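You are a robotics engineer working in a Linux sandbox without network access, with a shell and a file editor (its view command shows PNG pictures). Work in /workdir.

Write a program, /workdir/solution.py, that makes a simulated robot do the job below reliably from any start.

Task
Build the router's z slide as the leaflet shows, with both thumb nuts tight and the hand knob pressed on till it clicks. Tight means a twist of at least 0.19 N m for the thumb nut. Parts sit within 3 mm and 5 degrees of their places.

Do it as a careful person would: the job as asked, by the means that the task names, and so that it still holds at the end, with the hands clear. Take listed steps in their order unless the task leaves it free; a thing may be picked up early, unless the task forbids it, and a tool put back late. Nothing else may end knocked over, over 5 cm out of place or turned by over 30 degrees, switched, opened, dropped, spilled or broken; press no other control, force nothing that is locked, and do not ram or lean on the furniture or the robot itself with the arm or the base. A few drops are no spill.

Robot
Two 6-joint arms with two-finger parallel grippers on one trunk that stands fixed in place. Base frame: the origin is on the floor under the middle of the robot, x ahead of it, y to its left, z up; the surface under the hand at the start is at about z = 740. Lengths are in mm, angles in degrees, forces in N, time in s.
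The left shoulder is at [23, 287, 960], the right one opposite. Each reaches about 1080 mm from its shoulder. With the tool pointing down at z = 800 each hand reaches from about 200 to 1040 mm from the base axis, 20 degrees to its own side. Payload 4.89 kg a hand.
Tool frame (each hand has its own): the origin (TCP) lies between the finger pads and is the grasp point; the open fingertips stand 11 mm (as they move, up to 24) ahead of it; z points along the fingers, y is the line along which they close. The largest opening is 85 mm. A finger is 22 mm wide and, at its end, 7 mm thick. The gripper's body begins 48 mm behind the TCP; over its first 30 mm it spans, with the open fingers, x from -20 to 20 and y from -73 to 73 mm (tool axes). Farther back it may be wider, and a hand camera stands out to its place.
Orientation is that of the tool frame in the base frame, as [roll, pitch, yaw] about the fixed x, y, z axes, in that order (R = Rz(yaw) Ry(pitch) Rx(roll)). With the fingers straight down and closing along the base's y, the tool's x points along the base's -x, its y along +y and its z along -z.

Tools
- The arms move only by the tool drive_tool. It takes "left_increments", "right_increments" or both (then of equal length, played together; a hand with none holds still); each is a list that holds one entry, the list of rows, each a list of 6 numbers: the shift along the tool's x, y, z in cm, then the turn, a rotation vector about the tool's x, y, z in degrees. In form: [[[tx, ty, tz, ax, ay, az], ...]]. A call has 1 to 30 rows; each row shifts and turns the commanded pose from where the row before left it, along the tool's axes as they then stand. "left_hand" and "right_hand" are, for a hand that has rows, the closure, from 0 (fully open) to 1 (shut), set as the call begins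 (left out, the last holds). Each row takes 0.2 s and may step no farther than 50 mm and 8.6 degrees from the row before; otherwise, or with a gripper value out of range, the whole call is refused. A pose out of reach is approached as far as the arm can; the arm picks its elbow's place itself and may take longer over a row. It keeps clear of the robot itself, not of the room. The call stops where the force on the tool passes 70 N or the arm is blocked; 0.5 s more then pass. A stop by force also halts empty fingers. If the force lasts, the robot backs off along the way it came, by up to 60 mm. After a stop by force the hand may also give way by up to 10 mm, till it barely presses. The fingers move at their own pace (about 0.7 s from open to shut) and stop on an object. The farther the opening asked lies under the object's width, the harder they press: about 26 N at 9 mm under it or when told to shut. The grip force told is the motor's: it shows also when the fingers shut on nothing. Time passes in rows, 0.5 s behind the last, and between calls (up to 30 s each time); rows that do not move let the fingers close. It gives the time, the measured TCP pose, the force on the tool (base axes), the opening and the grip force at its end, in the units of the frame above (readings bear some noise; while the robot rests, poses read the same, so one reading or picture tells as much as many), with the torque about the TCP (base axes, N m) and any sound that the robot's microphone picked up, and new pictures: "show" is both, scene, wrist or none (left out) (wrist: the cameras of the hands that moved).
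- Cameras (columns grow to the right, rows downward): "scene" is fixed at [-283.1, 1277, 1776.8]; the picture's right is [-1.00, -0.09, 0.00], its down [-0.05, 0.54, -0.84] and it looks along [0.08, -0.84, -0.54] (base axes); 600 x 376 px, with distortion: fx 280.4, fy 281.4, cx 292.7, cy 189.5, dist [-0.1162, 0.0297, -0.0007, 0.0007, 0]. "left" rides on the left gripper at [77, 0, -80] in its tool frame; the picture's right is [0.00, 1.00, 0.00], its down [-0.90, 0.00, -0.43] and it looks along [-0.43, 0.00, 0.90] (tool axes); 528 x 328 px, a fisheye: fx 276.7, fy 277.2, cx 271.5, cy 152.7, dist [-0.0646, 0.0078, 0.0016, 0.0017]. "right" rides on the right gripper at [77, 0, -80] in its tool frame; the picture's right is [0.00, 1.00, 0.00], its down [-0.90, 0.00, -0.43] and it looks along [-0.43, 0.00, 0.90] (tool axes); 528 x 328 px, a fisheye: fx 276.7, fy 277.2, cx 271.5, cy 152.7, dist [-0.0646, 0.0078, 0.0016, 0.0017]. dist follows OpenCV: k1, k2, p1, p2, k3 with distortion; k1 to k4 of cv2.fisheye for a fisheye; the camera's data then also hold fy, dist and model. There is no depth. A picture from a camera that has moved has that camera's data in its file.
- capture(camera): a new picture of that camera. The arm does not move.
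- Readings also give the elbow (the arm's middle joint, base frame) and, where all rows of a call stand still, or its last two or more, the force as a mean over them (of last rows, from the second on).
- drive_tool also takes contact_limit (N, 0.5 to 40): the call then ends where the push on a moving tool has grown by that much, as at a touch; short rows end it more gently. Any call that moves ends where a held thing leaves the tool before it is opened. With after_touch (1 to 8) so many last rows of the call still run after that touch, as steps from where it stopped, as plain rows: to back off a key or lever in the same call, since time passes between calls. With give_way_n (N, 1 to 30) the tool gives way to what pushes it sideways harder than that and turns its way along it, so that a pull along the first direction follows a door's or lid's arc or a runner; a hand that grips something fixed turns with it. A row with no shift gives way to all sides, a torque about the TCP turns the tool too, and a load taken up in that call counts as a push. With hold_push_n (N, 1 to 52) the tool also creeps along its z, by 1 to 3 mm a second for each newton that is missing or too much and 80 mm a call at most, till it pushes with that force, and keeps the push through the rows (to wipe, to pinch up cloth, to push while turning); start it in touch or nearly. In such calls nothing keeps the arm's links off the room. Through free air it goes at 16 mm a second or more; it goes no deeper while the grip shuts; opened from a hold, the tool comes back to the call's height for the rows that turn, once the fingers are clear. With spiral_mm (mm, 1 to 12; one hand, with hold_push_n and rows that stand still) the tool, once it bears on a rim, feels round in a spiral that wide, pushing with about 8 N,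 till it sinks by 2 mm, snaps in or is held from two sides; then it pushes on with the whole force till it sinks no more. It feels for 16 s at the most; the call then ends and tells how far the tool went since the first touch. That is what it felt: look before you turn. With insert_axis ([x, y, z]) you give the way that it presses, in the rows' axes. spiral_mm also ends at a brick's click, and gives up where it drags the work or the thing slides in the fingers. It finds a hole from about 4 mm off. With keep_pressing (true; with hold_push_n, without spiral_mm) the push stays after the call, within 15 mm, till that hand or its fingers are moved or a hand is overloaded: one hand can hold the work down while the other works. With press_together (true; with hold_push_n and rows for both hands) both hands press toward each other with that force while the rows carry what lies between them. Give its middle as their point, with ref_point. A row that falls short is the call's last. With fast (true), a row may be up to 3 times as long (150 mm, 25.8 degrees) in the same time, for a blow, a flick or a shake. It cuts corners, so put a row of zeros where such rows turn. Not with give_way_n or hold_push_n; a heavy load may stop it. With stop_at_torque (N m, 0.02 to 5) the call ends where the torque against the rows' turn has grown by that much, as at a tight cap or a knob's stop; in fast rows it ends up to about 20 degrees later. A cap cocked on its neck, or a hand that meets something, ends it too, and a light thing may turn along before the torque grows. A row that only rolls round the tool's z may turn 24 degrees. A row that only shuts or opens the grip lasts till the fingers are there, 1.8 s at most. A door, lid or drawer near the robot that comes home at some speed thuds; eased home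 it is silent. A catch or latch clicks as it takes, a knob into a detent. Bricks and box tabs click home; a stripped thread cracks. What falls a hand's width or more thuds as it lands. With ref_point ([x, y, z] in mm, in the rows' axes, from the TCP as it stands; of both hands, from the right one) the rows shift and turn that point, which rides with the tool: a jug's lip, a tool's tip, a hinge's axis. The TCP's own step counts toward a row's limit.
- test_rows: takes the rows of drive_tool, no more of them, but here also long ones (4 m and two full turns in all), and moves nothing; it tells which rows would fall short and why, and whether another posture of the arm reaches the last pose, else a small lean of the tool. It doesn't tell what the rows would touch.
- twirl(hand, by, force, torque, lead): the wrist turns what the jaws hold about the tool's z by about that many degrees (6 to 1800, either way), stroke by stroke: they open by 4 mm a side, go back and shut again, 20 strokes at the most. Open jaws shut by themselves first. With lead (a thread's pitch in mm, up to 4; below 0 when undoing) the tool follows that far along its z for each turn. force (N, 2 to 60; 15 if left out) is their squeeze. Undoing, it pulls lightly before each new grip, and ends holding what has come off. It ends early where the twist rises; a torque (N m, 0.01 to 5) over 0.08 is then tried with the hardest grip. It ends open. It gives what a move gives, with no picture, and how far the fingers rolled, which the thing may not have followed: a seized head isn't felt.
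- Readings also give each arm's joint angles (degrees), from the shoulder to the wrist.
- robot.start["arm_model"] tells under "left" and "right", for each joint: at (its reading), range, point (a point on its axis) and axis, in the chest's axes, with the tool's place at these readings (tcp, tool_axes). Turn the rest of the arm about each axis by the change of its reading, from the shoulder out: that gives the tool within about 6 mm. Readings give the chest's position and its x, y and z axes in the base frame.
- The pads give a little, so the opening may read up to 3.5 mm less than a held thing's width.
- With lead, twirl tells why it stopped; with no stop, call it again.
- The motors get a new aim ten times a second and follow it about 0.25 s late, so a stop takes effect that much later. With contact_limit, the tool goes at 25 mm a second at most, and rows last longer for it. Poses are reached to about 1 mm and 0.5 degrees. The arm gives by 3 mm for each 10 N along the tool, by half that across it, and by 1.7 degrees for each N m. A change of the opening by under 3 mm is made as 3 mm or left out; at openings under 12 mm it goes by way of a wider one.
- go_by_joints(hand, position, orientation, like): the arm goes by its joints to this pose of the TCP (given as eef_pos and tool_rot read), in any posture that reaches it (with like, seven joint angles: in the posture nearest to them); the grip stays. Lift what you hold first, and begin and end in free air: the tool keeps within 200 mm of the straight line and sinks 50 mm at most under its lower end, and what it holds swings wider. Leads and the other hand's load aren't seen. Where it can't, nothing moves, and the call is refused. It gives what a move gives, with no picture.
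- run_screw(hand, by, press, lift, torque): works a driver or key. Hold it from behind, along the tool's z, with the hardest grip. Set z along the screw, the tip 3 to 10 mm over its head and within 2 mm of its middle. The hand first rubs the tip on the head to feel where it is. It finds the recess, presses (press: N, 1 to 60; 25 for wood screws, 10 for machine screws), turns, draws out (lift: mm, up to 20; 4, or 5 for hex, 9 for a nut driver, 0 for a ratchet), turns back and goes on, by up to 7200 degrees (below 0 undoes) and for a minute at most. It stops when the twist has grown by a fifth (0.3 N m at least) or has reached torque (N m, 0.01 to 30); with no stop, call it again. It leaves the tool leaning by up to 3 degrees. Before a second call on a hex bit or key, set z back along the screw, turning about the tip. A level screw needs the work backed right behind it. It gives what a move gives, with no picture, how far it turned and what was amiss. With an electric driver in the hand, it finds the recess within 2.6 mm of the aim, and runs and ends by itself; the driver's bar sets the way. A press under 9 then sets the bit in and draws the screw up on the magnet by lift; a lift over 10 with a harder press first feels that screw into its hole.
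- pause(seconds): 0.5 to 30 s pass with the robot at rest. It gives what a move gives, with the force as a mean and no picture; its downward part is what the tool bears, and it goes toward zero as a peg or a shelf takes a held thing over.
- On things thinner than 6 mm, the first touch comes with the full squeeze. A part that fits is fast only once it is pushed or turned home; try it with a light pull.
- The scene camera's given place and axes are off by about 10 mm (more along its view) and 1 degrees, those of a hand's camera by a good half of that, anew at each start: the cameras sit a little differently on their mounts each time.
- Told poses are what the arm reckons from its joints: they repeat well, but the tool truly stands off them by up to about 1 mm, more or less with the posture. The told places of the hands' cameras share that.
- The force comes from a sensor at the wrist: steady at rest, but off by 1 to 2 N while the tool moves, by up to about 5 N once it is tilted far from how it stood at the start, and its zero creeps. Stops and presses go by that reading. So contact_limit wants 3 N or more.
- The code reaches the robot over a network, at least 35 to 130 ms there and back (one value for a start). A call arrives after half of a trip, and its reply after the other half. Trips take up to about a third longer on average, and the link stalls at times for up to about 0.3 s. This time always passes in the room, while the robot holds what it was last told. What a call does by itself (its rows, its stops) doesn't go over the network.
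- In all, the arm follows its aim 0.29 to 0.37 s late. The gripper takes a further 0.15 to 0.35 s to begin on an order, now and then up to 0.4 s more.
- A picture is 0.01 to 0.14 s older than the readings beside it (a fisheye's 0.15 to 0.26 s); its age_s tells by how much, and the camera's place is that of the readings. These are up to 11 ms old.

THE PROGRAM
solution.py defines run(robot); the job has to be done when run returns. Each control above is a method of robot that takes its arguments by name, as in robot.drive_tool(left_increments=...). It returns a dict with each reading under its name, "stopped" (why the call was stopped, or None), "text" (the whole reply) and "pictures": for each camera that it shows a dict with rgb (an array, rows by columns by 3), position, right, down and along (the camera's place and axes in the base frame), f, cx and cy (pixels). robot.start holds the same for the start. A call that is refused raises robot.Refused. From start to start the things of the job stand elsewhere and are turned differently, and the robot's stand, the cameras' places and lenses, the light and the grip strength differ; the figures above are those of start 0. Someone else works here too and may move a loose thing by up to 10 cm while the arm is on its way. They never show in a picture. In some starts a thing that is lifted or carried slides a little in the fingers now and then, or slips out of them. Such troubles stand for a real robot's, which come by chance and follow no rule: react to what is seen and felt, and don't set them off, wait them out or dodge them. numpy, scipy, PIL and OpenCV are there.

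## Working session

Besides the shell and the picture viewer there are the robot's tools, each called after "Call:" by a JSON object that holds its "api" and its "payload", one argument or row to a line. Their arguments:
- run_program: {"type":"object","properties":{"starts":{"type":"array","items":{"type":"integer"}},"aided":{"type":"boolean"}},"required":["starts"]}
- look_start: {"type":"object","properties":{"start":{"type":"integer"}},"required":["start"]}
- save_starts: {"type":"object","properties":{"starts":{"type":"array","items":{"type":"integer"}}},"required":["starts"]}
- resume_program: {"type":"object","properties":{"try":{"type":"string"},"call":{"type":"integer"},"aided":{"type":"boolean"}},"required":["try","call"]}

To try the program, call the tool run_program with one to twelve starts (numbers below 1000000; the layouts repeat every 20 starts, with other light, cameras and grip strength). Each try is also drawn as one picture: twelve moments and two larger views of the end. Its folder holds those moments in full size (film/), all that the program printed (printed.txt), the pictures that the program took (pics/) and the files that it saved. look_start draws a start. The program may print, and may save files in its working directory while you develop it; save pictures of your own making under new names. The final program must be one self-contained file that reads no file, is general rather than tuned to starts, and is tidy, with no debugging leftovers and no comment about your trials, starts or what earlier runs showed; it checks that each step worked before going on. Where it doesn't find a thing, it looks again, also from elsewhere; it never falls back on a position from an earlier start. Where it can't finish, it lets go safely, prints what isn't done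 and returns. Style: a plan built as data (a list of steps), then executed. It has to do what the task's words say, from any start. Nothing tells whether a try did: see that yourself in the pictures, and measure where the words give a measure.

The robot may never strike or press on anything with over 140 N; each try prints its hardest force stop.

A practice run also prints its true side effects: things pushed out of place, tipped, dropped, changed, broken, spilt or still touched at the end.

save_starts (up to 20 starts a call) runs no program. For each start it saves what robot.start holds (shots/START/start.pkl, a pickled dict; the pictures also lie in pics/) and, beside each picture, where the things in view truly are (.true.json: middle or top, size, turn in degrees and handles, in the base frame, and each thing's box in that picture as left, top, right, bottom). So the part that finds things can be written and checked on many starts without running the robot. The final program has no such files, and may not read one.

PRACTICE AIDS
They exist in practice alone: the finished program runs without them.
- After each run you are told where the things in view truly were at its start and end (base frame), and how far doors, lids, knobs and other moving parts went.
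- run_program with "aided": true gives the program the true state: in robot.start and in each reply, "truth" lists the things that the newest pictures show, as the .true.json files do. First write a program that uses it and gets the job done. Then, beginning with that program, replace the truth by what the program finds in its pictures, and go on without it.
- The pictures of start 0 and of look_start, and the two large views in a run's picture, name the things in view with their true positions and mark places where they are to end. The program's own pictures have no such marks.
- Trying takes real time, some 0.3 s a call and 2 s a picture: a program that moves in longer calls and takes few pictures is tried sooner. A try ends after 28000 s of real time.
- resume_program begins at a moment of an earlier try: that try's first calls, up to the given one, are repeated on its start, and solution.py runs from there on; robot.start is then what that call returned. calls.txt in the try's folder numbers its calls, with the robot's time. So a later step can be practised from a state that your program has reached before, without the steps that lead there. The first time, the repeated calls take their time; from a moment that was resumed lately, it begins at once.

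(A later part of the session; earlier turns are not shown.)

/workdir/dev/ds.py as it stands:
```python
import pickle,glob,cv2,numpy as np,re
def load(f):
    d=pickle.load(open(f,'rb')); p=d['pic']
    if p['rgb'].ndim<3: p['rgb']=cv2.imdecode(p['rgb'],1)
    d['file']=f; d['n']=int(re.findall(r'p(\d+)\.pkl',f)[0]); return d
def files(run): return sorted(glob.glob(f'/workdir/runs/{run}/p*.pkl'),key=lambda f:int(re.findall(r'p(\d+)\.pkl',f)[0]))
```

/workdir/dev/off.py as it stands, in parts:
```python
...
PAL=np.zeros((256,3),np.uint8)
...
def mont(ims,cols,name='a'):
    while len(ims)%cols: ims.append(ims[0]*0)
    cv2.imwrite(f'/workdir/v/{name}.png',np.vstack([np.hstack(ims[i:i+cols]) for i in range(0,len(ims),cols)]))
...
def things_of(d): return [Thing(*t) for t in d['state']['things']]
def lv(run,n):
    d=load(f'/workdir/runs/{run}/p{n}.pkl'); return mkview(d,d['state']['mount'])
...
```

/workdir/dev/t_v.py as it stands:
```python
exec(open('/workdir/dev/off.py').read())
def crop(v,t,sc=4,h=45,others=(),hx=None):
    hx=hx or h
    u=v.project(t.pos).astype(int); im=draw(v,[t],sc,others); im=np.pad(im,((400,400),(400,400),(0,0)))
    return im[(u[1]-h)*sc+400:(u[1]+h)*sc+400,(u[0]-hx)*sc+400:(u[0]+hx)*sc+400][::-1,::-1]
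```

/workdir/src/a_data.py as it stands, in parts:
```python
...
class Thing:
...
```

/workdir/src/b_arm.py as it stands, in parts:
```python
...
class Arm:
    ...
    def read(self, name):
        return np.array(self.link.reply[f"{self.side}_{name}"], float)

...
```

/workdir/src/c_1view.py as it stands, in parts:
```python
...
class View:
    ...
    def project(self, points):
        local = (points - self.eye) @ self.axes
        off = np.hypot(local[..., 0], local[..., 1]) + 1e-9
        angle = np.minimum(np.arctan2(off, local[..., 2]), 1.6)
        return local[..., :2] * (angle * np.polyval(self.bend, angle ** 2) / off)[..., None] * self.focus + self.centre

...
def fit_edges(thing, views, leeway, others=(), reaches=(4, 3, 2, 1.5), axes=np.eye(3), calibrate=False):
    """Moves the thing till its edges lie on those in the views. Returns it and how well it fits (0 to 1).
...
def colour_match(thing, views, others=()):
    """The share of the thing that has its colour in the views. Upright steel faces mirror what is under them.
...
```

```bash
cd /workdir; cat src/c_2find.py
```

```text
def in_rack(kind, rack, y):
    return Thing(kind, rack.at([0, y, SHAFTS[kind]]), np.eye(3))


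def near(thing, others):
    return [other for other in others if np.linalg.norm((other.pos - thing.pos)[:2]) < 260]


def best_views(thing, views, others, count):
    """Those of the views that show the thing best."""
    points = thing.points[::7]

    def worth(view):
        seen = ~view.blind[view.index(points)] & ~hidden(points, view.eye, others)
        return seen.mean() / np.linalg.norm(view.eye - thing.pos) ** 2

    return sorted(views, key=worth)[-count:]


def spin_of(thing):
    """The leeway of a thing's turn about the vertical, where that shows at all."""
    return 0 if thing.is_round and not 8 < thing.tilt < 172 else 15


def plausibility(thing, others):
    """1, or less as the thing would lie deep in the table or in another. An upright one may stand in a hole."""
    depth = TABLE - thing.points[:, 2].min()
    for other in others:
        solids = SHAPES[other.kind][:1 if other.kind == "board" else None] * (other.kind != "leaflet")
        if thing.is_standing_shaft:
            solids = solids[2:] * (other.kind == "base")
        elif thing.tilt <= 20:
            solids = solids[:1] * (other.kind in FIXTURES)
        local = (thing.points - other.pos) @ other.rot
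        depth = max([depth] + [depth_in(solid, local).max() for solid in solids])
    return 1 - 0.1 * np.clip(depth - 1.5, 0, 4)


def propped(thing):
    """The thing with one side lifted, as where it has come to lie on something."""
    along = heading(thing.rot[:, 2 if thing.is_round else 0])
    sideways = [] if thing.kind in SHAFTS else product((90, 270), (20,))
    for yaw, angle in [*product((0, 180), (7, 14, 22)), *sideways] if thing.is_long else product(range(0, 360, 60), (20,)):
        turn = Rotation.from_rotvec(angle * about_z(along + yaw)[:, 1], degrees=True).as_matrix()
        leaning = Thing(thing.kind, thing.pos.copy(), turn @ thing.rot)
        leaning.pos[2] += thing.points[:, 2].min() - leaning.points[:, 2].min()
        yield leaning


def settle(guess, views, others, thorough=False):
    """Fits a part to the views, first as it would rest on a level ground, then as it may lean."""
    others = near(guess, others)
    views = best_views(guess, views, others, 4 + thorough)
    thing, quality = fit_edges(guess, views, [4, 4, 0.1, 0, 0, spin_of(guess)], others, (6, 4, 3, 2, 1.5))
    quality *= plausibility(thing, others)
    starts = [thing] if guess.kind in ("bearing", *SHAFTS) or quality < 0.5 else []
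    if thorough and starts and not guess.is_standing_shaft:
        starts += propped(thing)
    to_beat = quality + 0.06
    for start in starts:
        leeway = [3, 3, 0.1 if guess.is_standing_shaft else 3, 8, 8, spin_of(guess)]
        leaning, better = fit_edges(start, views, leeway, others, (4, 3, 2, 2, 1.5, 1.5))
        better *= plausibility(leaning, others)
        if better > to_beat:
            thing, quality, to_beat = leaning, better, better
    return Sighting(quality * colour_match(thing, views, others), thing)


def variants(rough):
    """The poses that a rough guess at a part may stand for."""
    kind, both_ways = rough.kind, [rough.rot, rough.rot * [1, -1, -1]][:1 + (rough.kind not in SYMMETRIC)]
    if kind in SHAFTS:
        return [Thing(kind, rough.at([0, 0, slide]), rot) for slide in (0, 8, -8, 16, -16) for rot in both_ways]
    if rough.is_round:
        return [Thing(kind, rough.pos, rot) for rot in both_ways + [stance.rot for stance in stances(kind)]]
    return [Thing(kind, rough.pos, rough.rot @ resting(kind, roll=roll).rot) for roll in range(0, 180, 30)]


def fit_freely(rough, views, others):
    """Fits a part that may have caught on something, at any height and in any attitude."""
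    others = near(rough, others)
    views, lean, sightings = best_views(rough, views, others, 6), 5 * rough.is_long, []
    for guess in variants(rough):
        seen, _ = fit_edges(guess, views, [5, 5, 5, lean, lean, spin_of(guess)], others, (12, 9, 7, 5, 4, 3))
        seen, quality = fit_edges(seen, views, [3, 3, 3, 10, 10, spin_of(guess)], others, (4, 3, 2, 2, 1.5, 1.5))
        sightings.append(Sighting(0.9 * quality * plausibility(seen, others) * colour_match(seen, views, others), seen))
    return best_of(sightings)


def sided(bridge, lead, views, others):
    """The bridge with its top on the side where the pocket shows. One that stands on edge is taken to be as supposed."""
    turned = Thing(bridge.kind, bridge.pos, bridge.rot * [1, -1, -1])
    if 40 < bridge.tilt < 140:
        return bridge if bridge.rot[:, 2] @ lead.rot[:, 2] > 0 else turned
    up, down = (bridge, turned) if bridge.tilt < 90 else (turned, bridge)
    _, quality = fit_edges(Thing("pocket", up.pos, up.rot), views, [0.5, 0.5, 0, 0, 0, 0], others, (2, 1.5))
    return up if quality > 0.25 else down


def best_of(sightings):
    return max(sightings, key=lambda sighting: sighting.merit, default=Sighting(0.0, None))


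def in_jaws(held, own, beside, others):
    """How a part sits in the jaws, from the hand's own view and those from beside it.

    Views from much the same side tell only a large slide along their line of sight.
    """
    (tcp, tool), views = own.tool, [own, *beside]
    part = held.carried_by(tcp, tool)
    others = near(part, others)
    ray = (part.pos - own.eye) / np.linalg.norm(part.pos - own.eye)
    across = np.cross(tool[:, 1], ray)
    unmoved, _ = fit_edges(part, [own], [1, 0.3, 0, 0, 0.5, 0], others, (3, 2, 1.5), np.c_[across, np.cross(ray, across), ray])
    sightings, pad = [], np.array([0, 0, 12.0])
    depths = [z for z in (-4, 0, 4, 9, 15, 22) if z < GRIPS[held.kind].depth]
    for x, z, turn in product((-5, 0, 5), depths, (-8, 0, 8) if held.is_long else (0,)):
        slid = held.seen_from(pad, np.eye(3)).carried_by(pad + [x, 0, z], Rotation.from_euler("y", turn, degrees=True).as_matrix())
        seen, quality = fit_edges(slid.carried_by(tcp, tool), views, [3, 0.4, 3, 0, 5, 0], others, (6, 4, 3, 2, 1.5), tool)
        likelihood = 1 - 0.01 * np.linalg.norm(seen.pos - part.pos)
        sightings.append(Sighting(likelihood * quality * colour_match(seen, views, others), seen))
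    merit, seen = best_of(sightings)
    moved = np.linalg.norm(seen.at([0, 0, -seen.half_height]) - unmoved.at([0, 0, -seen.half_height]))
    is_clear = any(moved > 6 or ray @ (part.pos - view.eye) < 0.6 * np.linalg.norm(part.pos - view.eye) for view in beside)
    return (seen if merit > 0.25 and is_clear else unmoved).seen_from(tcp, tool)


def look_pose(target, distance, yaw, slant):
    """The pose of a hand whose camera looks at the target, slanted from the vertical."""
    axes = tool_axes(yaw, slant - 25.5)
    return np.r_[target - axes @ (CAMERA_AT + distance * np.array([-0.43, 0, 0.903])), yaw, slant - 25.5]


# ---------------------------------------------------------------- looking

# Where the left hand looks (the right one mirrors it): x, y and z from the base; distance, yaw, slant.
TOUR = [(-140, 240, 0, 310, 0, 5), (90, 270, 0, 330, 0, 22), (90, 40, 0, 310, -45, 22), (-110, 0, 0, 300, 0, 10)]
CALIBRATION = [(0, 0, 50, 215, yaw, 22) for yaw in (60, 0, -60)]
ROUND_BASE = [(0, 30, 30, 230, -100, 25), (-20, 30, 30, 230, -20, 35), (30, 20, 30, 250, 0, -12)]
# How a look gives way where it must: farther off, flatter, turned.
DODGES = sorted(product((0, 25, 50, 90, 140), (0, 5, 10, 16, 23, 31, 40, -8, -16), (0, 15, -15, 30, -30, 50, -50, 75, -75, 110, -110)),
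                key=lambda dodge: dodge[0] / 4 + abs(dodge[1]) + abs(dodge[2]) / 2)
SEARCH_ORDER = ("screw", "carriage", "bridge", "rod", "knob", "bush", "nut", "bearing", "spacer", "buffer")


class Eyes:
    """Takes pictures with the hands' cameras, and keeps the bench's list of things true to them."""

    def __init__(self, bench):
        self.bench = bench
        self.table = None
        self.doubtful = []
        self.wanted = Counter(step.part for step in PLAN)
        self.surveys = 0

    def look_at(self, arm, target, distance, yaw, slant, thing=None):
        """A list with a view of the target, from as near to the wished place as the arm gets and the thing shows."""
        room, cloud = self.bench.room_for(arm), hand_cloud(85)
        poses = (look_pose(target, distance + farther, yaw + turn, slant + flatter) for farther, flatter, turn in DODGES)
        poses = (pose for pose in poses if arm.reaches(pose) and room.floor(pose, cloud, 14) + 14 < pose[2])
        if thing:
            poses = self.in_sight(thing, poses)
        for pose in islice(poses, 6):
            if self.bench.way(arm, pose, 85) is not None:
                try:
                    self.bench.travel(arm, pose, 85)
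                    return [arm.look()]
                except Mishap as mishap:
                    print(f"On the way to look: {mishap}")
        return []

    def in_sight(self, thing, poses):
        """The same poses, but those last from which the thing is partly hidden."""
        top = thing.points[thing.points[:, 2] > thing.pos[2]][::3]
        others, worse = near(thing, self.bench.things(but=thing)), []
        for pose in poses:
            share = hidden(top, pose[:3] + tool_axes(*pose[3:]) @ CAMERA_AT, others).mean()
            if share < 0.2:
                yield pose
            else:
                worse.append((round(share, 1), len(worse), pose))
        yield from (pose for *_, pose in sorted(worse))

    def look_round(self, arm, stops, shift=(0, 0, 0), turn=0):
        base = self.bench.fixtures["base"]
        return [view for x, y, z, distance, yaw, slant in stops
                for view in self.look_at(arm, base.at([x, y * arm.sign, z]) + shift, distance, yaw * arm.sign + turn, slant)]

    def arm_for(self, place):
        """The arm that is best placed to look there."""
        return min(self.bench.arms, key=lambda arm: abs(place[1] - 420 * arm.sign) - 100 * (not arm.is_home))

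    # -- the first look

    def get_bearings(self, pictures):
        """Finds the fixtures, learns how the cameras sit on the hands, and finds the parts."""
        bench = self.bench
        views = [View(pictures[arm.side], arm) for arm in bench.arms]
        for x, y in ((540, 150), (680, 220), (440, 300)):
            for arm in bench.arms:
                bench.travel(arm, np.array([x, y * arm.sign, 1090, 0, 0.0]), 85)
                views.append(arm.look())
            if self.find_fixtures(views):
                break
        else:
            raise Mishap("the base, the rack, the pegboard and the leaflet were not all found")
        bench.parts = [in_rack("screw", bench.fixtures["rack"], y) for y in RACK_HOLES]
        for arm in bench.arms:
            arm.skyline = Relief([*bench.things(), heap_on(bench.fixtures["base"])], 45)
        views = [view for arm in bench.arms for view in self.calibrate(arm)]
        bench.fixtures["base"] = Thing("base", np.mean([arm.base.pos for arm in bench.arms], 0), bench.arms[0].base.rot)
        self.find_fixtures(views, {"base": bench.fixtures["base"]})
        bench.parts = []
        self.sort_out(views)

    def find_fixtures(self, views, known=None):
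        """Returns whether all of them were found."""
        fixtures = dict(known or {})
        for kind in (*FIXTURES, "leaflet"):
            if kind not in fixtures:
                within = square(fixtures["base"].pos, 290) if "base" in fixtures else square([750, 0], 450)
                plan = Map(views, list(fixtures.values()), within.mean(0), np.ptp(within, axis=0) / 2 + 150, 4)
                yaws = range(-39, 40, 3) if kind == "leaflet" else range(-88, 90, 4)
                score, fixtures[kind] = plan.best([resting(kind, yaw) for yaw in yaws], within)
                if score < 0.28:
                    return False
                if known and kind != "leaflet":
                    fixtures[kind], _ = fit_edges(fixtures[kind], views, [5, 5, 0, 0, 0, 4], (), (6, 4, 3, 2))
        self.bench.fixtures = fixtures
        return True

    def calibrate(self, arm):
        """Fits the camera's mount and the base's place, as this arm reckons it, to views from all sides."""
        views = self.look_round(arm, TOUR)
        for turn in (0, 20, -20):
            views += self.look_round(arm, CALIBRATION, turn=turn)
            base = self.bench.fixtures["base"]
            plan = Map(views[-4:], [], base.pos[:2], (120, 170), 2)
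            _, base = plan.best([resting("base", heading(base.rot[:, 0]) + yaw) for yaw in range(-10, 11, 2)], square(base.pos, 40))
            arm.base, quality = fit_edges(base, views[2:], [15, 15, 0, 0, 0, 4], (), (12, 12, 8, 8, 5, 5, 3, 2, 1.5), calibrate=True)
            if quality > 0.55:
                arm.mount = views[-1].mount
                for view in views:
                    view.set_mount(arm.mount)
                    view.find_blind_spots()
                return views
        raise Mishap(f"the {arm.side} camera does not show the base as it should be")

    # -- loose parts

    def survey(self, extra=()):
        """Looks over the whole table again, each time from other places; and round the base, if a part is missed.

        extra names kinds of which one more is looked for, since a listed one may be something else.
        """
        self.wanted = Counter([*(step.part for step in PLAN), *extra])
        self.surveys += 1
        shift, turn = about_z(140 * self.surveys) @ [40, 0, 0], (0, 25, -25)[self.surveys % 3]
        arms = sorted(self.bench.arms, key=lambda arm: arm.is_home)
        views = [view for arm in arms for view in self.look_round(arm, TOUR, shift, turn)]
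        if not views:
            raise Mishap("no hand can get to look over the table")
        self.sort_out(views)
        if any(map(self.missing, SEARCH_ORDER)):
            self.search(arms[::-1], turn / 2, views)

    def search(self, arms, turn, views):
        """Looks for missed parts from close round the base, and then in any attitude and at any height."""
        views = [view for arm in arms for view in self.look_round(arm, ROUND_BASE, turn=turn)] + views
        plan = self.sort_out(views)
        for kind in filter(self.missing, SEARCH_ORDER):
            known = self.bench.things()
            guesses = Volume(views, known, self.table, kind).guesses(5)
            self.take_stock(plan, [[fit_freely(guess, views, known).thing] for guess in guesses], 0.3)

    def sort_out(self, views):
        """Renews the list of loose parts from the views: first where parts were or belong, then anywhere. Returns their map."""
        bench = self.bench
        former = bench.loose_parts
        homes = [in_rack(kind, bench.fixtures["rack"], y) for kind, y in product(SHAFTS, RACK_HOLES)]
        bench.parts, self.doubtful = [part for part in bench.parts if part.fitted], []
        plan = Map(views, bench.things(), bench.fixtures["base"].at([20, 0, 0])[:2], (320, 450), 2)
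        if self.table is None:
            self.table = plan.table_top()
        for leads, least in ((former, 0.18), (homes, 0.3)):
            for kind in filter(self.missing, SEARCH_ORDER):
                self.take_stock(plan, [[part] for part in leads if part.kind == kind], least)
        for kind in filter(self.missing, SEARCH_ORDER):
            self.take_stock(plan, plan.candidates(stances(kind), self.table, self.missing(kind) + 3), 0.3)
        return plan

    def missing(self, kind):
        return max(self.wanted[kind] - sum(part.kind == kind for part in self.bench.parts), 0)

    def take_stock(self, plan, places, least):
        """Lists the parts that the map's views show at the places, each of which is a list of guesses."""
        sightings = [best_of(settle(guess, plan.views, self.bench.things()) for guess in guesses) for guesses in places]
        for merit, part in sorted(sightings, key=lambda sighting: -sighting.merit):
            if merit > 0.12 and self.is_new(part):
                if merit > least and self.missing(part.kind):
                    self.bench.parts.append(part)
                    plan.explain(part)
                else:
                    self.doubtful.append(part)

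    def is_new(self, part):
        return all(np.linalg.norm(part.pos - other.pos) > 12 for other in self.bench.parts)

    def each(self, kind, order):
        """Yields the loose parts of a kind, each after a close look at it."""
        leads = sorted(self.bench.loose_parts, key=order) + self.doubtful
        return filter(None, (self.check_on(lead) for lead in leads if lead.kind == kind))

    def check_on(self, lead):
        """Replaces a supposed part by what a close look shows. Returns that, or None."""
        merit, part = self.examine(lead)
        for things in (self.doubtful, self.bench.parts):
            if lead in things:
                things.remove(lead)
        if merit < (0.3 if lead.kind in SHAFTS else 0.36) or not self.is_new(part):
            return None
        part.rot = top_up(part)
        self.bench.parts.append(part)
        return part

    def examine(self, lead):
        """Looks at a supposed part from three sides, and from more if it lies or is not clear."""
        arm, others = self.arm_for(lead.pos), self.bench.things(but=lead)
        distance, half = np.ptp(lead.points, axis=0).max() / 2 + np.array([150, 45])
        views, sighting = [], Sighting(0.0, None)
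        for sides in (((50, 28), (0, 8), (-50, 28)), ((0, 45), (0, -12))):
            views += [view for yaw, slant in sides for view in self.look_at(arm, lead.pos, distance, yaw, slant, lead)]
            guesses = [lead]
            if views and not lead.is_standing_shaft:
                plan = Map(views, others, lead.pos[:2], (half, half), 1)
                guesses += sum(plan.candidates(stances(lead.kind), square(lead.pos, 30 if lead.is_long else 18), 1, least=0.15), [])
            sighting = best_of(settle(guess, views, others, thorough=True) for guess in guesses if views)
            if sighting.merit < 0.1 or lead.is_standing_shaft or sighting.merit > 0.45 and sighting.thing.tilt < 40:
                break
        if 0.1 < sighting.merit < 0.4 and not lead.is_standing_shaft:
            sighting = best_of([sighting, fit_freely(sighting.thing, views, others)])
        if views and lead.kind == "bridge":
            return sighting._replace(thing=sided(sighting.thing, lead, views, others))
        return sighting

    def confirm(self, arm, part):
        """Looks at the part from just over it, and corrects its place for this arm."""
        views, others = [arm.look()], near(part, self.bench.things(but=part))
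        seen, quality = fit_edges(part, views, [2, 2, 0, 0, 0, spin_of(part) / 10], others, (7, 5, 3, 2, 1.5))
        if quality * colour_match(seen, views, others) < 0.25 or np.linalg.norm(seen.pos - part.pos) > 5:
            raise Mishap(f"the {part.kind} is no longer where it was")
        part.pos, part.rot = seen.pos, seen.rot

    # -- parts in the hand and in their places

    def check_held(self, arm):
        """Looks with both cameras how the part sits in the jaws."""
        other = self.bench.other(arm)
        lines = (arm.pose[3] + turn for turn in ((70, -70) if arm.held.is_long else (0,)))
        yaw = np.clip(min(((line + 55 * other.sign + 90) % 180 - 90 for line in lines), key=abs), -55, 55) - 55 * other.sign
        beside = self.look_at(other, arm.held.carried_by(arm.pos, arm.rot).pos, 250, yaw, 64)
        own = arm.look()
        self.bench.park(other)
        for view in beside:
            view.eye = view.eye + arm.base.pos - other.base.pos
        arm.held = in_jaws(arm.held, own, beside, arm.fingers + self.bench.things())

    def over_seat(self, step):
        """The step's part, if it is seen in its place or on the way down to it. A rod's height shows only roughly."""
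        arm = self.arm_for(seated(step, self.bench.fixtures["base"]).pos)
        seat, views = seated(step, arm.base), []
        others, lowest = near(seat, self.bench.things()), -NUT_RUN * (step.then == "tighten")
        for yaw, slant, least in ((20, 45, 0.4), (-20, 45, 0.38), (0, 30, 0.35)):
            self.bench.parts.append(seat)
            views += self.look_at(arm, seat.pos, 200, yaw, slant)
            self.bench.parts.remove(seat)
            merit, part = Sighting(0, None)
            for above in np.arange(lowest, step.mouth + seat.half_height - step.seat + 2, 3):
                guess = seated(step, arm.base, above)
                if views and colour_match(guess, views, others) > 0.4:
                    seen, quality = fit_edges(guess, views, [1, 1, 1.5, 0, 0, spin_of(guess) / 10], others, (4, 3, 2, 1.5))
                    merit, part = best_of([Sighting(merit, part), Sighting(quality * colour_match(seen, views, others), seen)])
            if merit > least and part.pos[2] > seat.pos[2] + lowest - 2:
                return seat if step.part == "rod" and part.pos[2] < seat.pos[2] + 10 else part
        return None
```

```bash
cd /workdir; cat src/c_1view.py
```

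```text
# ---------------------------------------------------------------- pictures

BLUE_TABLE, WOOD, BRASS, RED, GREEN, BLUE, DARK, LIGHT = (1 << bit for bit in range(8))
STEEL = DARK | LIGHT
COLOURS = {"bearing": RED, "rod": STEEL, "buffer": DARK, "carriage": GREEN, "bush": BRASS | WOOD, "screw": STEEL,
           "bridge": STEEL, "nut": RED, "spacer": BLUE, "knob": STEEL,
           "base": WOOD, "rack": WOOD, "board": WOOD, "leaflet": LIGHT}


# Where only a piece of a thing has the colour that gives it away.
TELLTALES = {"bearing": (RED, [disc(20, -3.5, 3.5)]), "screw": (BRASS, SHAPES["screw"][1:]), "nut": (RED, SHAPES["nut"][1:])}

# Circles that show on the top (high) and the underside (low) of a thing.
MARKS = {
    "bearing": [disc(diameter, -3.5, 3.5) for diameter in (8.6, 12, 18)],
    "buffer": [disc(11, -5, 5)],
    "carriage": [disc(diameter, -14, 14, x) for diameter, x in ((16.5, -34), (11, 0), (16.5, 34))],
    "bush": [disc(10.8, -17.5, 17.5)],
    "bridge": [disc(diameter, -7, 7, side * x) for diameter, x in ((10.8, 34), (7.3, 62)) for side in (-1, 1)],
    "nut": [disc(6.5, -7.5, 7.5)],
    "spacer": [disc(9, -5, 5)],
    "knob": [disc(25, None, 10), disc(8, -10, None)],
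    "base": [disc(23.5, None, 34), disc(11.2, None, 34, y=-34), disc(11.2, None, 34, y=34)],
}


def tints(rgb):
    """Brightness, redness and blueness, on a scale on which shadows and gleams change only the first."""
    logs = np.log(cv2.GaussianBlur(rgb, (0, 0), 0.8) + 6)
    return logs[..., 1], logs[..., 0] - logs[..., 1], logs[..., 2] - logs[..., 1]


def colour_classes(rgb):
    """Sorts the pixels by how their colour differs from that of the blue table."""
    light, red, blue = tints(rgb)
    bluish = (blue - red > 0.12) & (np.abs(blue + red + 0.05) < 0.12) & (light > np.log(45))
    if bluish.sum() < 500:
        return np.zeros(light.shape, np.uint8)
    bluish &= blue - red > np.percentile((blue - red)[bluish], 85) - 0.08
    light, red, blue = (channel - np.median(channel[bluish]) for channel in (light, red, blue))
    tests = [(red + blue > 0.18) & (red > 0.3), (blue - red > 0.3) & (blue > 0.08), (red + blue < -0.16) & (red < 0.04),
             blue < -0.63, blue < -0.27, (red - blue > 0.12) & (light < -0.5) | (light < -1.1), red - blue > 0.15]
    return np.select(tests, [RED, BLUE, GREEN, BRASS, WOOD, DARK, LIGHT], BLUE_TABLE).astype(np.uint8)


class View:
    """A picture from a hand's fisheye camera."""

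    def __init__(self, picture, arm):
        self.arm, self.tool, self.opening = arm, (arm.pos, arm.rot), arm.opening
        self.rgb = np.asarray(picture["rgb"], np.float32)
        self.focus = np.array([picture["f"], picture["fy"]])
        self.centre = np.array([picture["cx"], picture["cy"]])
        self.bend = np.r_[np.asarray(picture["dist"])[3::-1], 1]
        axes = np.array([picture["right"], picture["down"], picture["along"]], float).T
        self.told = np.array(picture["position"], float), Rotation.from_matrix(axes).as_matrix()
        self.classes = colour_classes(self.rgb)
        light, red, blue = tints(self.rgb)
        self.matt = np.dstack([20 * light, 200 * (blue - red), 50 * (blue + red)])
        self.set_mount(arm.mount)
        self.find_blind_spots()

    def set_mount(self, mount):
        """Corrects the told place of the camera by a shift and a turn in its own axes."""
        pos, rot = self.told
        self.mount = mount
        self.eye = pos + rot @ mount[:3]
        self.axes = rot @ Rotation.from_rotvec(mount[3:], degrees=True).as_matrix()

    def project(self, points):
        local = (points - self.eye) @ self.axes
        off = np.hypot(local[..., 0], local[..., 1]) + 1e-9
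        angle = np.minimum(np.arctan2(off, local[..., 2]), 1.6)
        return local[..., :2] * (angle * np.polyval(self.bend, angle ** 2) / off)[..., None] * self.focus + self.centre

    def paint(self, image, points, value, grow):
        corners = cv2.convexHull(np.round(self.project(points) * 16).astype(np.int32))
        cv2.fillConvexPoly(image, corners, value, shift=4)
        cv2.polylines(image, [corners], True, value, 2 * grow, shift=4)

    def find_blind_spots(self):
        """Marks where the picture shows the fingers or the lens's rim."""
        rows, columns = np.indices(self.rgb.shape[:2])
        blind = (np.hypot(columns - self.centre[0], rows - self.centre[1]) > 265).astype(np.uint8)
        cloud, tip = hand_cloud(self.opening), tip_ahead(self.opening)
        for side, (front, back) in product((-1, 1), ((tip + 1, tip - 36), (tip - 33, -49))):
            piece = cloud[(cloud[:, 1] * side > self.opening / 2 - 1) & (cloud[:, 2] < front) & (cloud[:, 2] > back)]
            self.paint(blind, self.tool[0] + piece @ self.tool[1].T, 1, 1)
        blind[0] = blind[-14:] = blind[:, [0, -1]] = 1
        self.blind = blind > 0

    def index(self, points):
        pixels = np.clip(np.round(self.project(points)), 0, np.array(self.rgb.shape[1::-1]) - 1).astype(int)
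        return pixels[..., 1], pixels[..., 0]

    def known_layer(self, things):
        """For each pixel: how high the known thing is that covers it, and whether that explains its colour."""
        tops = np.zeros(self.classes.shape, np.float32)
        allowed = np.zeros_like(self.classes)
        for thing in things:
            for number, hull in enumerate(thing.hulls):
                cover = np.zeros_like(allowed)
                self.paint(cover, hull, 1, 1)
                np.maximum(tops, cover * hull[:, 2].max(), out=tops)
                light = number == 0 and thing.kind in FIXTURES or thing.kind == "base" or thing.is_standing_shaft
                steel = LIGHT if thing.kind == "bearing" and thing.fitted else STEEL
                allowed |= cover * np.uint8(WOOD | LIGHT if light else steel | COLOURS[thing.kind])
        return tops, (self.classes & allowed) > 0

    def find_edges(self, points, tangents, reach, gleams):
        """Finds the expected edges. Those of a gleaming thing are told by their tint, where that is clear."""
        found, normals, strength = self.search(self.rgb, points, tangents, reach)
        if gleams:
            by_tint, _, clearness = self.search(self.matt, points, tangents, reach)
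            clear = clearness > 0.9
            found[clear], strength[clear] = by_tint[clear], np.maximum(strength, clearness)[clear]
        return found, normals, strength

    def search(self, image, points, tangents, reach):
        """Looks across each expected edge for the change of colour. Returns pixels, normals and strengths."""
        pixels = self.project(points)
        along = self.project(points + 0.1 * tangents) - pixels
        along /= np.linalg.norm(along, axis=1, keepdims=True) + 1e-9
        normals = along[:, ::-1] * [-1, 1]
        offsets = np.arange(-reach - 1, reach + 1.01, 0.25)
        profile = 0
        for beside in (-1, 0, 1):
            grid = ((pixels + beside * along)[:, None] + offsets[:, None] * normals[:, None]).astype(np.float32)
            profile = profile + cv2.remap(image, grid[..., 0], grid[..., 1], cv2.INTER_CUBIC) / 3
        slope = 4 * np.linalg.norm(ndimage.gaussian_filter1d(profile, 2, axis=1, order=1, mode="nearest"), axis=2)
        before, peak, after = slope[:, 3:-5], slope[:, 4:-4], slope[:, 5:-3]
        worth = np.where((peak >= before) & (peak >= after), peak, 0) * np.exp(-(offsets[4:-4] / reach) ** 2)
        best = np.arange(len(points)), worth.argmax(1)
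        bump = np.clip(0.5 * (before - after)[best] / ((before - 2 * peak + after)[best] - 1e-6), -1, 1)
        found = pixels + (offsets[4:-4][best[1]] + 0.25 * bump)[:, None] * normals
        return found, normals, np.clip((peak[best] - 2) / 8, 0, 1) * (worth[best] > 0)


# ---------------------------------------------------------------- fitting shapes to edges

def edge_lines(solid, eye):
    """Points and tangents along those edges of a solid that are turned to the eye."""
    eye = eye - [solid.x, solid.y, 0]
    if solid.radius:
        count = int(10 + 2 * solid.radius)
        angles = np.arange(count) * 2 * np.pi / count
        normals = np.c_[np.cos(angles), np.sin(angles)]
        ring = solid.radius * normals
    else:
        ring, normals = [], []
        for normal in np.array([[1, 0], [-1, 0], [0, 1], [0, -1]]):
            half = np.array([solid.half_x, solid.half_y])
            length = half @ np.abs(normal[::-1]) - 4
            for share in np.linspace(-1, 1, int(length / 3) + 2):
                ring.append(normal * half + share * length * normal[::-1])
                normals.append(normal)
        ring, normals = np.array(ring), np.array(normals)
    facing = ((eye[:2] - ring) * normals).sum(1) / np.linalg.norm(eye)
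    lines = []
    for z, side in ((solid.high, 1), (solid.low, -1)):
        if z is not None:
            seen = (facing > 0.12) | (side * (eye[2] - z) > 0)
            lines.append(np.c_[ring, np.full(len(ring), z), -normals[:, 1], normals[:, 0], 0 * facing][seen])
    distance = np.hypot(*eye[:2])
    if solid.radius and None not in solid and distance > max(1.5 * solid.radius, 0.15 * abs(eye[2])):
        heights = np.linspace(solid.low, solid.high, int((solid.high - solid.low) / 4) + 3)[1:-1]
        for side in (-1, 1):
            x, y = solid.radius * about_z(heading(eye) + side * np.degrees(np.arccos(solid.radius / distance)))[:2, 0]
            lines.append([[x, y, z, 0, 0, 1] for z in heights])
    return np.vstack(lines + [np.zeros((0, 6))]) + [solid.x, solid.y, 0, 0, 0, 0]


def hidden(points, eye, things):
    """Which of the points lie behind one of the things."""
    ways = (eye - points) / np.linalg.norm(eye - points, axis=1, keepdims=True)
    samples = points[:, None] + np.r_[1.5:8:1.5, 9:150:4][:, None] * ways[:, None]
    low, high = samples.min((0, 1)), samples.max((0, 1))
    covered = np.zeros(len(points), bool)
    for thing in things:
        local = (samples - thing.pos) @ thing.rot
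        for solid, hull in zip(SHAPES[thing.kind], thing.hulls):
            if (hull.max(0) > low).all() and (hull.min(0) < high).all():
                covered |= (depth_in(solid, local) > 0.25).any(1)
    return covered


def visible_edges(thing, view, others):
    """The edges of the thing that the view shows: points and tangents in the thing's frame."""
    eye = (view.eye - thing.pos) @ thing.rot
    lines = [edge_lines(solid, eye) for solid in SHAPES[thing.kind]]
    for mark in MARKS.get(thing.kind, []):
        face = mark._replace(low=None) if eye[2] > 0 else mark._replace(high=None)
        if abs(eye[2]) > thing.half_height + 0.2 * np.linalg.norm(eye) * (thing.kind != "base"):
            lines.append(edge_lines(face, eye))
    lines = np.vstack(lines)
    points = thing.at(lines[:, :3])
    lines = lines[~view.blind[view.index(points)] & ~hidden(points, view.eye, [thing, *others])]
    return lines[:, :3], lines[:, 3:]


def fit_edges(thing, views, leeway, others=(), reaches=(4, 3, 2, 1.5), axes=np.eye(3), calibrate=False):
    """Moves the thing till its edges lie on those in the views. Returns it and how well it fits (0 to 1).

    leeway tells by how much it may be off: three shifts and three turns in the given axes.
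    With calibrate, the mount of the views' camera is fitted along with it.
    """
    spread = np.r_[leeway, [8, 8, 12, 1, 1, 1] if calibrate else []] + 1e-3
    first = np.r_[np.zeros(6), views[0].arm.mount if calibrate else []]

    def posed(values):
        if calibrate:
            for view in views:
                view.set_mount(values[6:])
        turn = Rotation.from_rotvec(axes @ values[3:6], degrees=True).as_matrix()
        return Thing(thing.kind, thing.pos + axes @ values[:3], turn @ thing.rot)

    def misses(values):
        moved = posed(values)
        return np.concatenate([((view.project(moved.at(points)) - found) * normals).sum(1)
                               for view, points, found, normals, _ in seen])

    values, gleams = first, thing.kind in SHAFTS and not thing.is_standing_shaft
    for reach in reaches:
        moved, seen = posed(values), []
        for view in views:
            points, tangents = visible_edges(moved, view, others)
            if len(points):
                seen.append((view, points, *view.find_edges(moved.at(points), tangents @ moved.rot.T, reach, gleams)))
        if not seen:
            return thing, 0.0
        strength = np.concatenate([entry[4] for entry in seen])
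        miss = misses(values)
        slopes = np.array([misses(values + 0.01 * unit) - miss for unit in np.eye(len(values))]).T / 0.01
        change = np.zeros(len(values))
        for _ in range(6):
            weights = strength / (1 + ((miss + slopes @ change) * 3 / reach) ** 2) ** 2
            change = -np.linalg.solve(slopes.T * weights @ slopes + np.diag(spread ** -2.0),
                                      slopes.T * weights @ miss + values / spread ** 2)
        values = values + change
    quality = (strength * np.exp(-misses(values) ** 2 / 0.8)).sum() / (len(strength) + 5)
    return posed(values), float(quality)


def colour_match(thing, views, others=()):
    """The share of the thing that has its colour in the views. Upright steel faces mirror what is under them.

    The brass of the screw is so thin that some of it always blurs into other colours.
    """
    colours, solids = TELLTALES.get(thing.kind, (COLOURS[thing.kind], SHAPES[thing.kind]))
    if thing.kind == "rod" and thing.is_standing_shaft:
        colours |= WOOD
    points = np.vstack([outline(grown(solid, -solid.radius / 4 or -4, -0.3 - (solid.high - solid.low) / 50)) for solid in solids])
    if thing.kind == "bridge":
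        heights = thing.at(points)[:, 2]
        points = points[heights > heights.max() - 9]
    hits = []
    for view in views:
        facing = points[:, 2] * ((view.eye - thing.pos) @ thing.rot[:, 2]) > 0
        spots = thing.at(points[facing] if thing.kind == "bearing" else points)
        index = view.index(spots[~hidden(spots, view.eye, others)])
        hits += list((view.classes[index] & colours > 0)[~view.blind[index]])
    return min(sum(hits) / (len(hits) + 2) * (1.4 if thing.kind == "screw" else 1), 1)


# ---------------------------------------------------------------- finding things by colour

FIXTURES = ("board", "base", "rack")
SYMMETRIC = ("bearing", "rod", "buffer", "spacer", "carriage")
TILT_WHEN_LYING = {"bush": 83, "screw": 94.5}
RACK_HOLES = (-55, 0, 55)

# merit: how well the thing's edges and colours agree with the pictures, from 0 to 1.
Sighting = namedtuple("Sighting", "merit thing")


def clear_of_leaflet(points, known):
    """Which of the points lie before the leaflet or well beside it."""
    clear = np.ones(points.shape[:-1], bool)
    for thing in known:
        if thing.kind == "leaflet":
            local = (points - thing.pos) @ thing.rot
            clear &= (local[..., 0] < 8) | (np.abs(local[..., 1]) > 230)
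    return clear


class Map:
    """What a set of views shows over a rectangle of the table, at any height."""

    def __init__(self, views, known, middle, half, cell):
        self.views, self.cell = views, cell
        steps = [np.arange(-extent, extent + 0.1, cell) + centre for centre, extent in zip(middle, half)]
        self.grid = np.stack(np.meshgrid(*steps, indexing="ij"), -1)
        relief = Relief([thing for thing in known if thing.kind in FIXTURES or thing.fitted], 0)
        relief.map = cv2.morphologyEx(relief.map, cv2.MORPH_OPEN, np.ones((25, 25)))
        self.ground = relief.under(self.grid)
        self.open = clear_of_leaflet(np.dstack([self.grid, self.ground]), known)
        self.weights = [np.float32(250 / np.linalg.norm(np.dstack([self.grid, self.ground]) - view.eye, axis=2)) ** 3
                        for view in views]
        self.pixels = {}
        self.layers = [view.known_layer(known) for view in views]

    def explain(self, thing):
        """Takes one more thing as known."""
        for view, (tops, explained) in zip(self.views, self.layers):
            more_tops, more_explained = view.known_layer([thing])
            np.maximum(tops, more_tops, out=tops)
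            explained |= more_explained

    def pixels_at(self, height):
        """For each view, the pixel that shows each cell at this height. The last few heights are kept."""
        if height not in self.pixels:
            points = np.dstack([self.grid, self.ground + height])
            self.pixels = dict(list(self.pixels.items())[-4:])
            self.pixels[height] = [np.ravel_multi_index(view.index(points), view.blind.shape).astype(np.int32)
                                   for view in self.views]
        return self.pixels[height]

    def share(self, colours, height):
        """How many of the views show one of the colours at each cell, this high over the ground."""
        height = 2 * self.cell * round(height / 2 / self.cell)
        votes = total = 0
        for view, (tops, explained), index, weight in zip(self.views, self.layers, self.pixels_at(height), self.weights):
            match = view.classes & colours > 0
            weight = weight * (~view.blind.take(index) & (tops.take(index) < self.ground + height + 10))
            votes = votes + weight * (match & ~explained).take(index)
            total = total + weight * np.where(match & explained, np.float32(0.3), np.float32(1)).take(index)
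        return votes / (total + 0.04)

    def table_top(self):
        """The corners of the blue table top, as far as the map goes."""
        blue = cv2.erode((self.share(BLUE_TABLE, 0) > 0.7).astype(np.uint8), np.ones((7, 7)))
        return cv2.convexHull(self.grid[blue > 0].astype(np.float32))[:, 0]

    def distances(self, hulls, size):
        """How far each cell of a square lies from the hulls, which are told from its middle."""
        image = np.ones((2 * size + 1, 2 * size + 1), np.uint8)
        for hull in hulls:
            corners = cv2.convexHull(np.round((hull[:, 1::-1] / self.cell + size) * 16).astype(np.int32))
            cv2.fillConvexPoly(image, corners, 0, shift=4)
        return cv2.distanceTransform(image, cv2.DIST_L2, 3) * self.cell

    def template(self, thing):
        """The heights at which a thing is widest, and a kernel of where its colour is and is not."""
        hulls = thing.hulls
        levels = max(hulls, key=lambda hull: np.ptp(hull[:, 0]) * np.ptp(hull[:, 1]))[:, 2]
        heights = (levels.min(), levels.max()) if thing.tilt % 180 < 1 else (levels.mean(),)
        if thing.kind in FIXTURES or not thing.is_round and thing.tilt > 45:
            heights = (levels.max(),)
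        if thing.kind == "leaflet":
            heights, hulls = (6,), [thing.at(outline(block(16, 420, 0, 0, x=12)))]
        size = int((max(np.abs(hull[:, :2]).max() for hull in hulls) + 12) / self.cell)
        offsets = (np.moveaxis(np.indices((2 * size + 1,) * 2), 0, -1) - size) * self.cell
        away = self.distances(hulls, size)
        inside, around = away == 0, (away > 1.5) & (away < 8)
        if thing.kind == "bearing" and thing.tilt < 45:
            radius = np.linalg.norm(offsets, axis=2)
            heights, inside, around = heights[1:], np.abs(radius - 7.5) < 1.6, (radius < 3.5) | (np.abs(radius - 13) < 2)
        if thing.kind == "base":
            from_block = self.distances(hulls[1:2], size)
            inside, around = inside & (from_block > 8), around | (from_block == 0)
        if thing.kind == "leaflet":
            around = (away > 4) & (away < 20) & (offsets @ thing.rot[:2, 0] < 20)
        return heights, (inside / inside.sum() - around / around.sum()).astype(np.float32)

    def scores(self, stances, within):
        """How well a thing in each stance would explain the colours, at each cell within a polygon."""
        allowed = np.zeros(self.ground.shape, np.uint8)
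        cv2.fillConvexPoly(allowed, np.round((within - self.grid[0, 0])[:, ::-1] / self.cell).astype(np.int32), 1)
        shares, scores = {}, np.zeros((len(stances), *allowed.shape), np.float32)
        for stance, layer in zip(stances, scores):
            heights, kernel = self.template(stance)
            key = tuple(np.round(heights))
            if key not in shares:
                shares[key] = np.min([self.share(COLOURS[stance.kind], height) for height in key], 0)
            layer += (allowed & self.open) * cv2.filter2D(shares[key], -1, kernel, borderType=cv2.BORDER_REPLICATE)
        return scores

    def placed(self, stance, scores):
        """The best of the scores, and the stance moved to its cell."""
        cell = np.unravel_index(scores.argmax(), scores.shape)
        return float(scores[cell]), Thing(stance.kind, stance.pos + np.r_[self.grid[cell], self.ground[cell]], stance.rot)

    def best(self, stances, within):
        scores = self.scores(stances, within)
        return max(map(self.placed, stances, scores), key=lambda found: found[0])

    def candidates(self, stances, within, count, least=0.3):
        """The likeliest places of a thing; for each, its likeliest stances there."""
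        scores = self.scores(stances, within)
        for _ in range(count):
            score, thing = self.placed(stances[0], scores.max(0))
            if score < least:
                return
            distance = np.linalg.norm(self.grid - thing.pos[:2], axis=2)
            near, best = distance < 20, {}
            for stance, layer in zip(stances, scores):
                found = self.placed(stance, layer * near)
                turn = heading(stance.rot[:, 2]) % 360 // 180 if 45 < stance.tilt < 135 else 0
                key = round(stance.tilt), round(stance.pos[2]), turn
                best[key] = max(best.get(key, found), found, key=lambda entry: entry[0])
            yield [thing for other, thing in sorted(best.values(), key=lambda entry: -entry[0])[:7] if other > 0.4 * score]
            scores[:, distance < max(np.ptp(thing.points[:, :2], axis=0).max() / 2, 16)] = 0


class Volume:
    """How much the views speak for a kind of part being at each point over the table."""

    CELL, SIZE = 3, (200, 280, 66)

    def __init__(self, views, known, table, kind):
        self.kind, self.relief = kind, Relief(known, 5)
        self.corner = np.r_[next(thing for thing in known if thing.kind == "base").pos[:2] - [300, 420], TABLE]
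        grid = self.corner + self.CELL * np.moveaxis(np.indices((*self.SIZE[:2], 1))[..., 0], 0, -1)
        on_table = cv2.fillConvexPoly(np.zeros(self.SIZE[:2], np.uint8), np.int32((table - self.corner[:2])[:, ::-1] / self.CELL), 1) > 0
        on_table &= clear_of_leaflet(grid, known)
        colours, mirrored = COLOURS[kind] | BRASS * (kind == "screw"), WOOD * (COLOURS[kind] == STEEL)
        votes, total = np.zeros((2, *self.SIZE), np.float32)
        for view in views:
            tops, explained = view.known_layer(known)
            tops[view.blind] = np.inf
            backed = np.zeros_like(explained)
            backed[view.index(grid[on_table])] = True
            telling = (view.classes & colours > 0) & ndimage.binary_closing(backed, iterations=4) & ~explained
            says = np.where(view.classes & (colours | mirrored) > 0, telling, -1)
            for level in range(self.SIZE[2]):
                points = grid + [0, 0, self.CELL * level]
                index = view.index(points)
                weight = (tops[index] < points[..., 2] + 10) * (250 / np.linalg.norm(points - view.eye, axis=2)) ** 2
                votes[..., level] += weight * says[index]
                total[..., level] += weight
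        self.evidence = np.pad((on_table[..., None] * votes / (total + 1))[1:-1, 1:-1, 1:-1], 1, constant_values=-1)

    def at(self, points):
        cells = np.clip(np.round((points - self.corner) / self.CELL).astype(int), 0, np.array(self.SIZE) - 1)
        return self.evidence[cells[..., 0], cells[..., 1], cells[..., 2]]

    def guesses(self, count):
        """The likeliest poses of the part, in any attitude: many are drawn, and the best are varied further."""
        chance = np.random.default_rng(0)
        inside, around = (chance.permutation(np.vstack([outline(grown(solid, by, by / 2)) for solid in SHAPES[self.kind]]))[:80] for by in (-2, 6))
        inside *= np.linspace([1, 1, 0], [1, 1, 1], len(inside)) ** 0.5 if self.kind in SHAFTS else 1

        def scores(places, turns):
            body, skin = (places[:, None] + points @ turns.inv().as_matrix() for points in (inside, around))
            afloat = (body[..., 2] - self.relief.under(body)).min(1)
            return self.at(body).mean(1) - 0.3 * self.at(skin).mean(1) - np.clip(afloat - 6, 0, None) / 40

        odds = np.clip(ndimage.uniform_filter(self.evidence, 2), 0, None).astype(float).ravel() ** 2 + 1e-12
        seeds = np.unravel_index(chance.choice(len(odds), 30000, p=odds / odds.sum()), self.SIZE)
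        usual = Rotation.from_matrix([stance.rot for stance in stances(self.kind)])
        turns = Rotation.concatenate([usual[chance.choice(len(usual), 10000)], Rotation.from_euler("z", np.arange(10000.0)[:, None]),
                                      Rotation.from_quat(chance.normal(size=(10000, 4)))])
        places = self.corner + self.CELL * np.transpose(seeds) - turns.apply(chance.choice(inside, 30000))
        best = np.argsort(-scores(places, turns))[:300]
        for spread in (8, 6, 5, 4, 3, 2, 1.5, 1):
            noise = chance.normal(0, spread, (2, len(best), 30, 3)) * (np.arange(30) > 0)[:, None]
            parents = np.repeat(best, 30)
            places = places[parents] + 0.6 * noise[0].reshape(-1, 3)
            turns = Rotation.from_rotvec(noise[1].reshape(-1, 3), degrees=True) * turns[parents]
            merits = scores(places, turns)
            best = merits.reshape(-1, 30).argmax(1) + 30 * np.arange(len(best))
        found = []
        for number in best[np.argsort(-merits[best])]:
            if len(found) < count and all(np.linalg.norm(places[number] - other.pos) > 25 for other in found):
                found.append(Thing(self.kind, places[number], turns[number].as_matrix()))
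                found[-1].rot = top_up(found[-1])
        return found


def top_up(part):
    """The part's axes. Of two like ends, the one that is higher or nearer to the robot counts as its top."""
    return part.rot * [1, -1, -1] if part.kind in SYMMETRIC and part.rot[2, 2] < 0.5 * part.rot[0, 2] else part.rot


def square(middle, half):
    return np.asarray(middle)[:2] + np.array([[-1, -1], [1, -1], [1, 1], [-1, 1]]) * half


def resting(kind, yaw=0.0, tilt=0.0, roll=0.0, lift=0.0):
    """A thing at the origin that lies on a level ground, its axis tilted towards the yaw."""
    thing = Thing(kind, np.zeros(3), Rotation.from_euler("xyz", [roll, tilt, yaw], degrees=True).as_matrix())
    thing.pos[2] = lift - thing.points[:, 2].min()
    return thing


def stances(kind):
    """The ways in which a loose part can lie."""
    if kind in ("carriage", "bridge"):
        ways = [(0, 0), (0, 90)] + [(90, 0)] * (kind == "carriage")
        return [resting(kind, yaw, tilt, roll) for tilt, roll in ways for yaw in range(0, 180, 6)]
    lying = [resting(kind, yaw, TILT_WHEN_LYING.get(kind, 90))
             for yaw in range(0, 180 if kind in SYMMETRIC else 360, 5 if kind in SHAFTS else 30)]
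    if kind == "screw":
        return lying
    if kind == "bearing":
        return [resting(kind, lift=lift) for lift in (0, 4, 8)] + lying
    return [resting(kind)] + [resting(kind, 0, 180)] * (kind not in SYMMETRIC) + lying
```

```bash
cd /workdir/dev; cat off.py; OMP_NUM_THREADS=1 python3 - <<'E'
exec(open('/workdir/dev/t_v.py').read())
run='034_start95'
ims=[]
for n in (293,295,297):
    v=lv(run,n)
    t=Thing('rod',np.array([737,274,801.]),np.eye(3))
    u=v.project(t.pos).astype(int)
    ims.append(v.rgb if hasattr(v,'rgb') else None)
    print(n,u,v.eye.round())
print([k for k in vars(v)])
E
```

```text
import sys,time; sys.path.insert(0,'/workdir/dev')
from ds import *
src=''.join(open(f'/workdir/src/{n}.py').read() for n in ('a_data','b_arm','c_1view','c_2find'))
exec(compile(src,'src','exec'))
np.set_printoptions(suppress=True, precision=2, linewidth=200)
NAMES = {'ball bearing': 'bearing', 'guide rod': 'rod', 'rubber buffer': 'buffer', 'carriage': 'carriage', 'flanged bush': 'bush', 'lead screw': 'screw', 'top bridge': 'bridge', 'thumb nut': 'nut', 'spacer': 'spacer', 'hand knob': 'knob'}
def mkview(d,mount=None,side=None):
    class R: start=d['read'] if 'read' in d else d
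    a=Arm(Link(R),side or d['side'])
    if mount is not None: a.mount=mount
    v=View(d['pic'] if 'pic' in d else d['pictures'][side],a); v.d=d; return v
PAL=np.zeros((256,3),np.uint8)
for b,c in ((1,(150,110,80)),(2,(120,180,220)),(4,(0,140,255)),(8,(0,0,255)),(16,(0,200,0)),(32,(255,0,0)),(64,(30,30,30)),(128,(230,230,230))): PAL[b]=c
def draw(v,things,sc=2,others=()):
    im=cv2.resize(v.rgb.astype(np.uint8)[...,::-1],None,fx=sc,fy=sc,interpolation=cv2.INTER_CUBIC)
    for t in things:
        P,_=visible_edges(t,v,others)
        for u in v.project(t.at(P)): cv2.circle(im,tuple(np.round(((u+.5)*sc-.5)*16).astype(int)),14,(255,0,255),-1,cv2.LINE_AA,4)
    return im
def mont(ims,cols,name='a'):
    while len(ims)%cols: ims.append(ims[0]*0)
    cv2.imwrite(f'/workdir/v/{name}.png',np.vstack([np.hstack(ims[i:i+cols]) for i in range(0,len(ims),cols)]))
RUNS=['013_start2']+[f'014_start{s}' for s in (0,3,4,5,6,7,8,9)]
def survey_views(run):
    M=pickle.load(open('/workdir/dev/mounts.pkl','rb'))
    D=[load(f) for f in files(run)[:14]]; D=[d for d in D if d['by'][1]=='get_bearings']
    V=[mkview(d,M[run,d['side']][0]) for d in D]
    base=Thing('base',(M[run,'left'][1]+M[run,'right'][1])/2,M[run,'left'][2])
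    T={(t['name'],tuple(t['centre'])):t for d in D for t in d['truth']}
    return V,base,list(T.values()),D[0]['state']['base'][0]
def fixtures_of(V,base):
    known=[base]
    for k in ('board','rack','leaflet'):
        m=Map(V,known,base.pos[:2],(320,420),3)
        sc,t=m.best([resting(k,y) for y in (range(-90,90,4) if k!='leaflet' else range(-40,41,3))],square(base.pos,[280,300]))
        if k!='leaflet': t,q=fit_edges(t,V,[5,5,.01,.01,.01,4],known,reaches=(6,4,3,2))
        known.append(t)
    return known
def nearest(T,t):
    L=[x for x in T if NAMES.get(x['name'])==t.kind]
    if not L: return None,np.full(3,999.)
    x=min(L,key=lambda x:np.linalg.norm(x['centre']-t.pos)); return x,t.pos-x['centre']
def pairs(run):
    M=pickle.load(open('/workdir/dev/mounts.pkl','rb')); D=[load(f) for f in files(run)]
    for a,b in zip(D,D[1:]):
        if a['by'][0]=='find' and b['by'][0]=='take':
            yield [mkview(d,M[run,d['side']][0]) for d in (a,b)],a,b
def things_of(d): return [Thing(*t) for t in d['state']['things']]
def lv(run,n):
    d=load(f'/workdir/runs/{run}/p{n}.pkl'); return mkview(d,d['state']['mount'])
def held_pics(runs):
    for run in runs:
        for f in files(run):
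            d=pickle.load(open(f,'rb'))
            if 'check_held' in d['by']: yield run,lv(run,int(re.findall(r'p(\d+)\.pkl',f)[0]))
def held_sets(runs):
    """(run, n, own view, beside views, held, others, truth)"""
    for run in runs:
        prev=None
        for f in files(run):
            d=pickle.load(open(f,'rb')); n=int(re.findall(r'p(\d+)\.pkl',f)[0])
            if 'check_held' not in d['by']: prev=None; continue
            v=lv(run,n)
            if 'look_at' in d['by']: prev=v; continue
            A=d['state']['arms']; beside=[]
            if prev:
                prev.eye=prev.eye+A[d['side']]['base']-A[prev.d['side']]['base']; beside=[prev]
            yield run,n,v,beside,Thing(*d['state']['held']),v.arm.fingers+things_of(d),(d['truth'] or [])+((prev and prev.d['truth']) or [])
            prev=None
293 [262 145] [669. 201. 997.]
295 [259 148] [ 707.  281. 1020.]
297 [261 150] [675. 357. 997.]
['arm', 'tool', 'opening', 'rgb', 'focus', 'centre', 'bend', 'told', 'classes', 'matt', 'mount', 'eye', 'axes', 'blind', 'd']
```

```bash
cd /workdir/dev; OMP_NUM_THREADS=1 python3 - <<'E'
exec(open('/workdir/dev/t_v.py').read())
run='034_start95'
ims=[];cl=[]
for n in (293,295,297):
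    v=lv(run,n)
    T=things_of(v.d)
    x=[x for x in v.d['truth'] if x['name']=='guide rod' and np.linalg.norm(np.array(x['centre'])[:2]-[737,274])<15][0]
    t=Thing('rod',np.array(x['centre'],float),np.eye(3))
    O=[o for o in T if np.linalg.norm(o.pos-t.pos)>15]
    s,q=fit_edges(t,[v],[4,4,.1,0,0,0],O,(6,4,3,2,1.5))
    print(n,x['centre'],x['tilt'],q,colour_match(s,[v],O))
    ims.append(crop(v,s,3,60))
    v.rgb=PAL[v.classes][...,::-1].astype(np.float32)
    cl.append(crop(v,s,3,60))
mont(ims+cl,3)
E
```

```text
293 [737.0, 274.0, 801.0] 0 0.7363778038868245 0.4260355029585799
295 [737.0, 274.0, 801.0] 0 0.5694384753237673 0.31952662721893493
297 [737.0, 274.0, 801.0] 0 0.6735283435265402 0.28402366863905326
```

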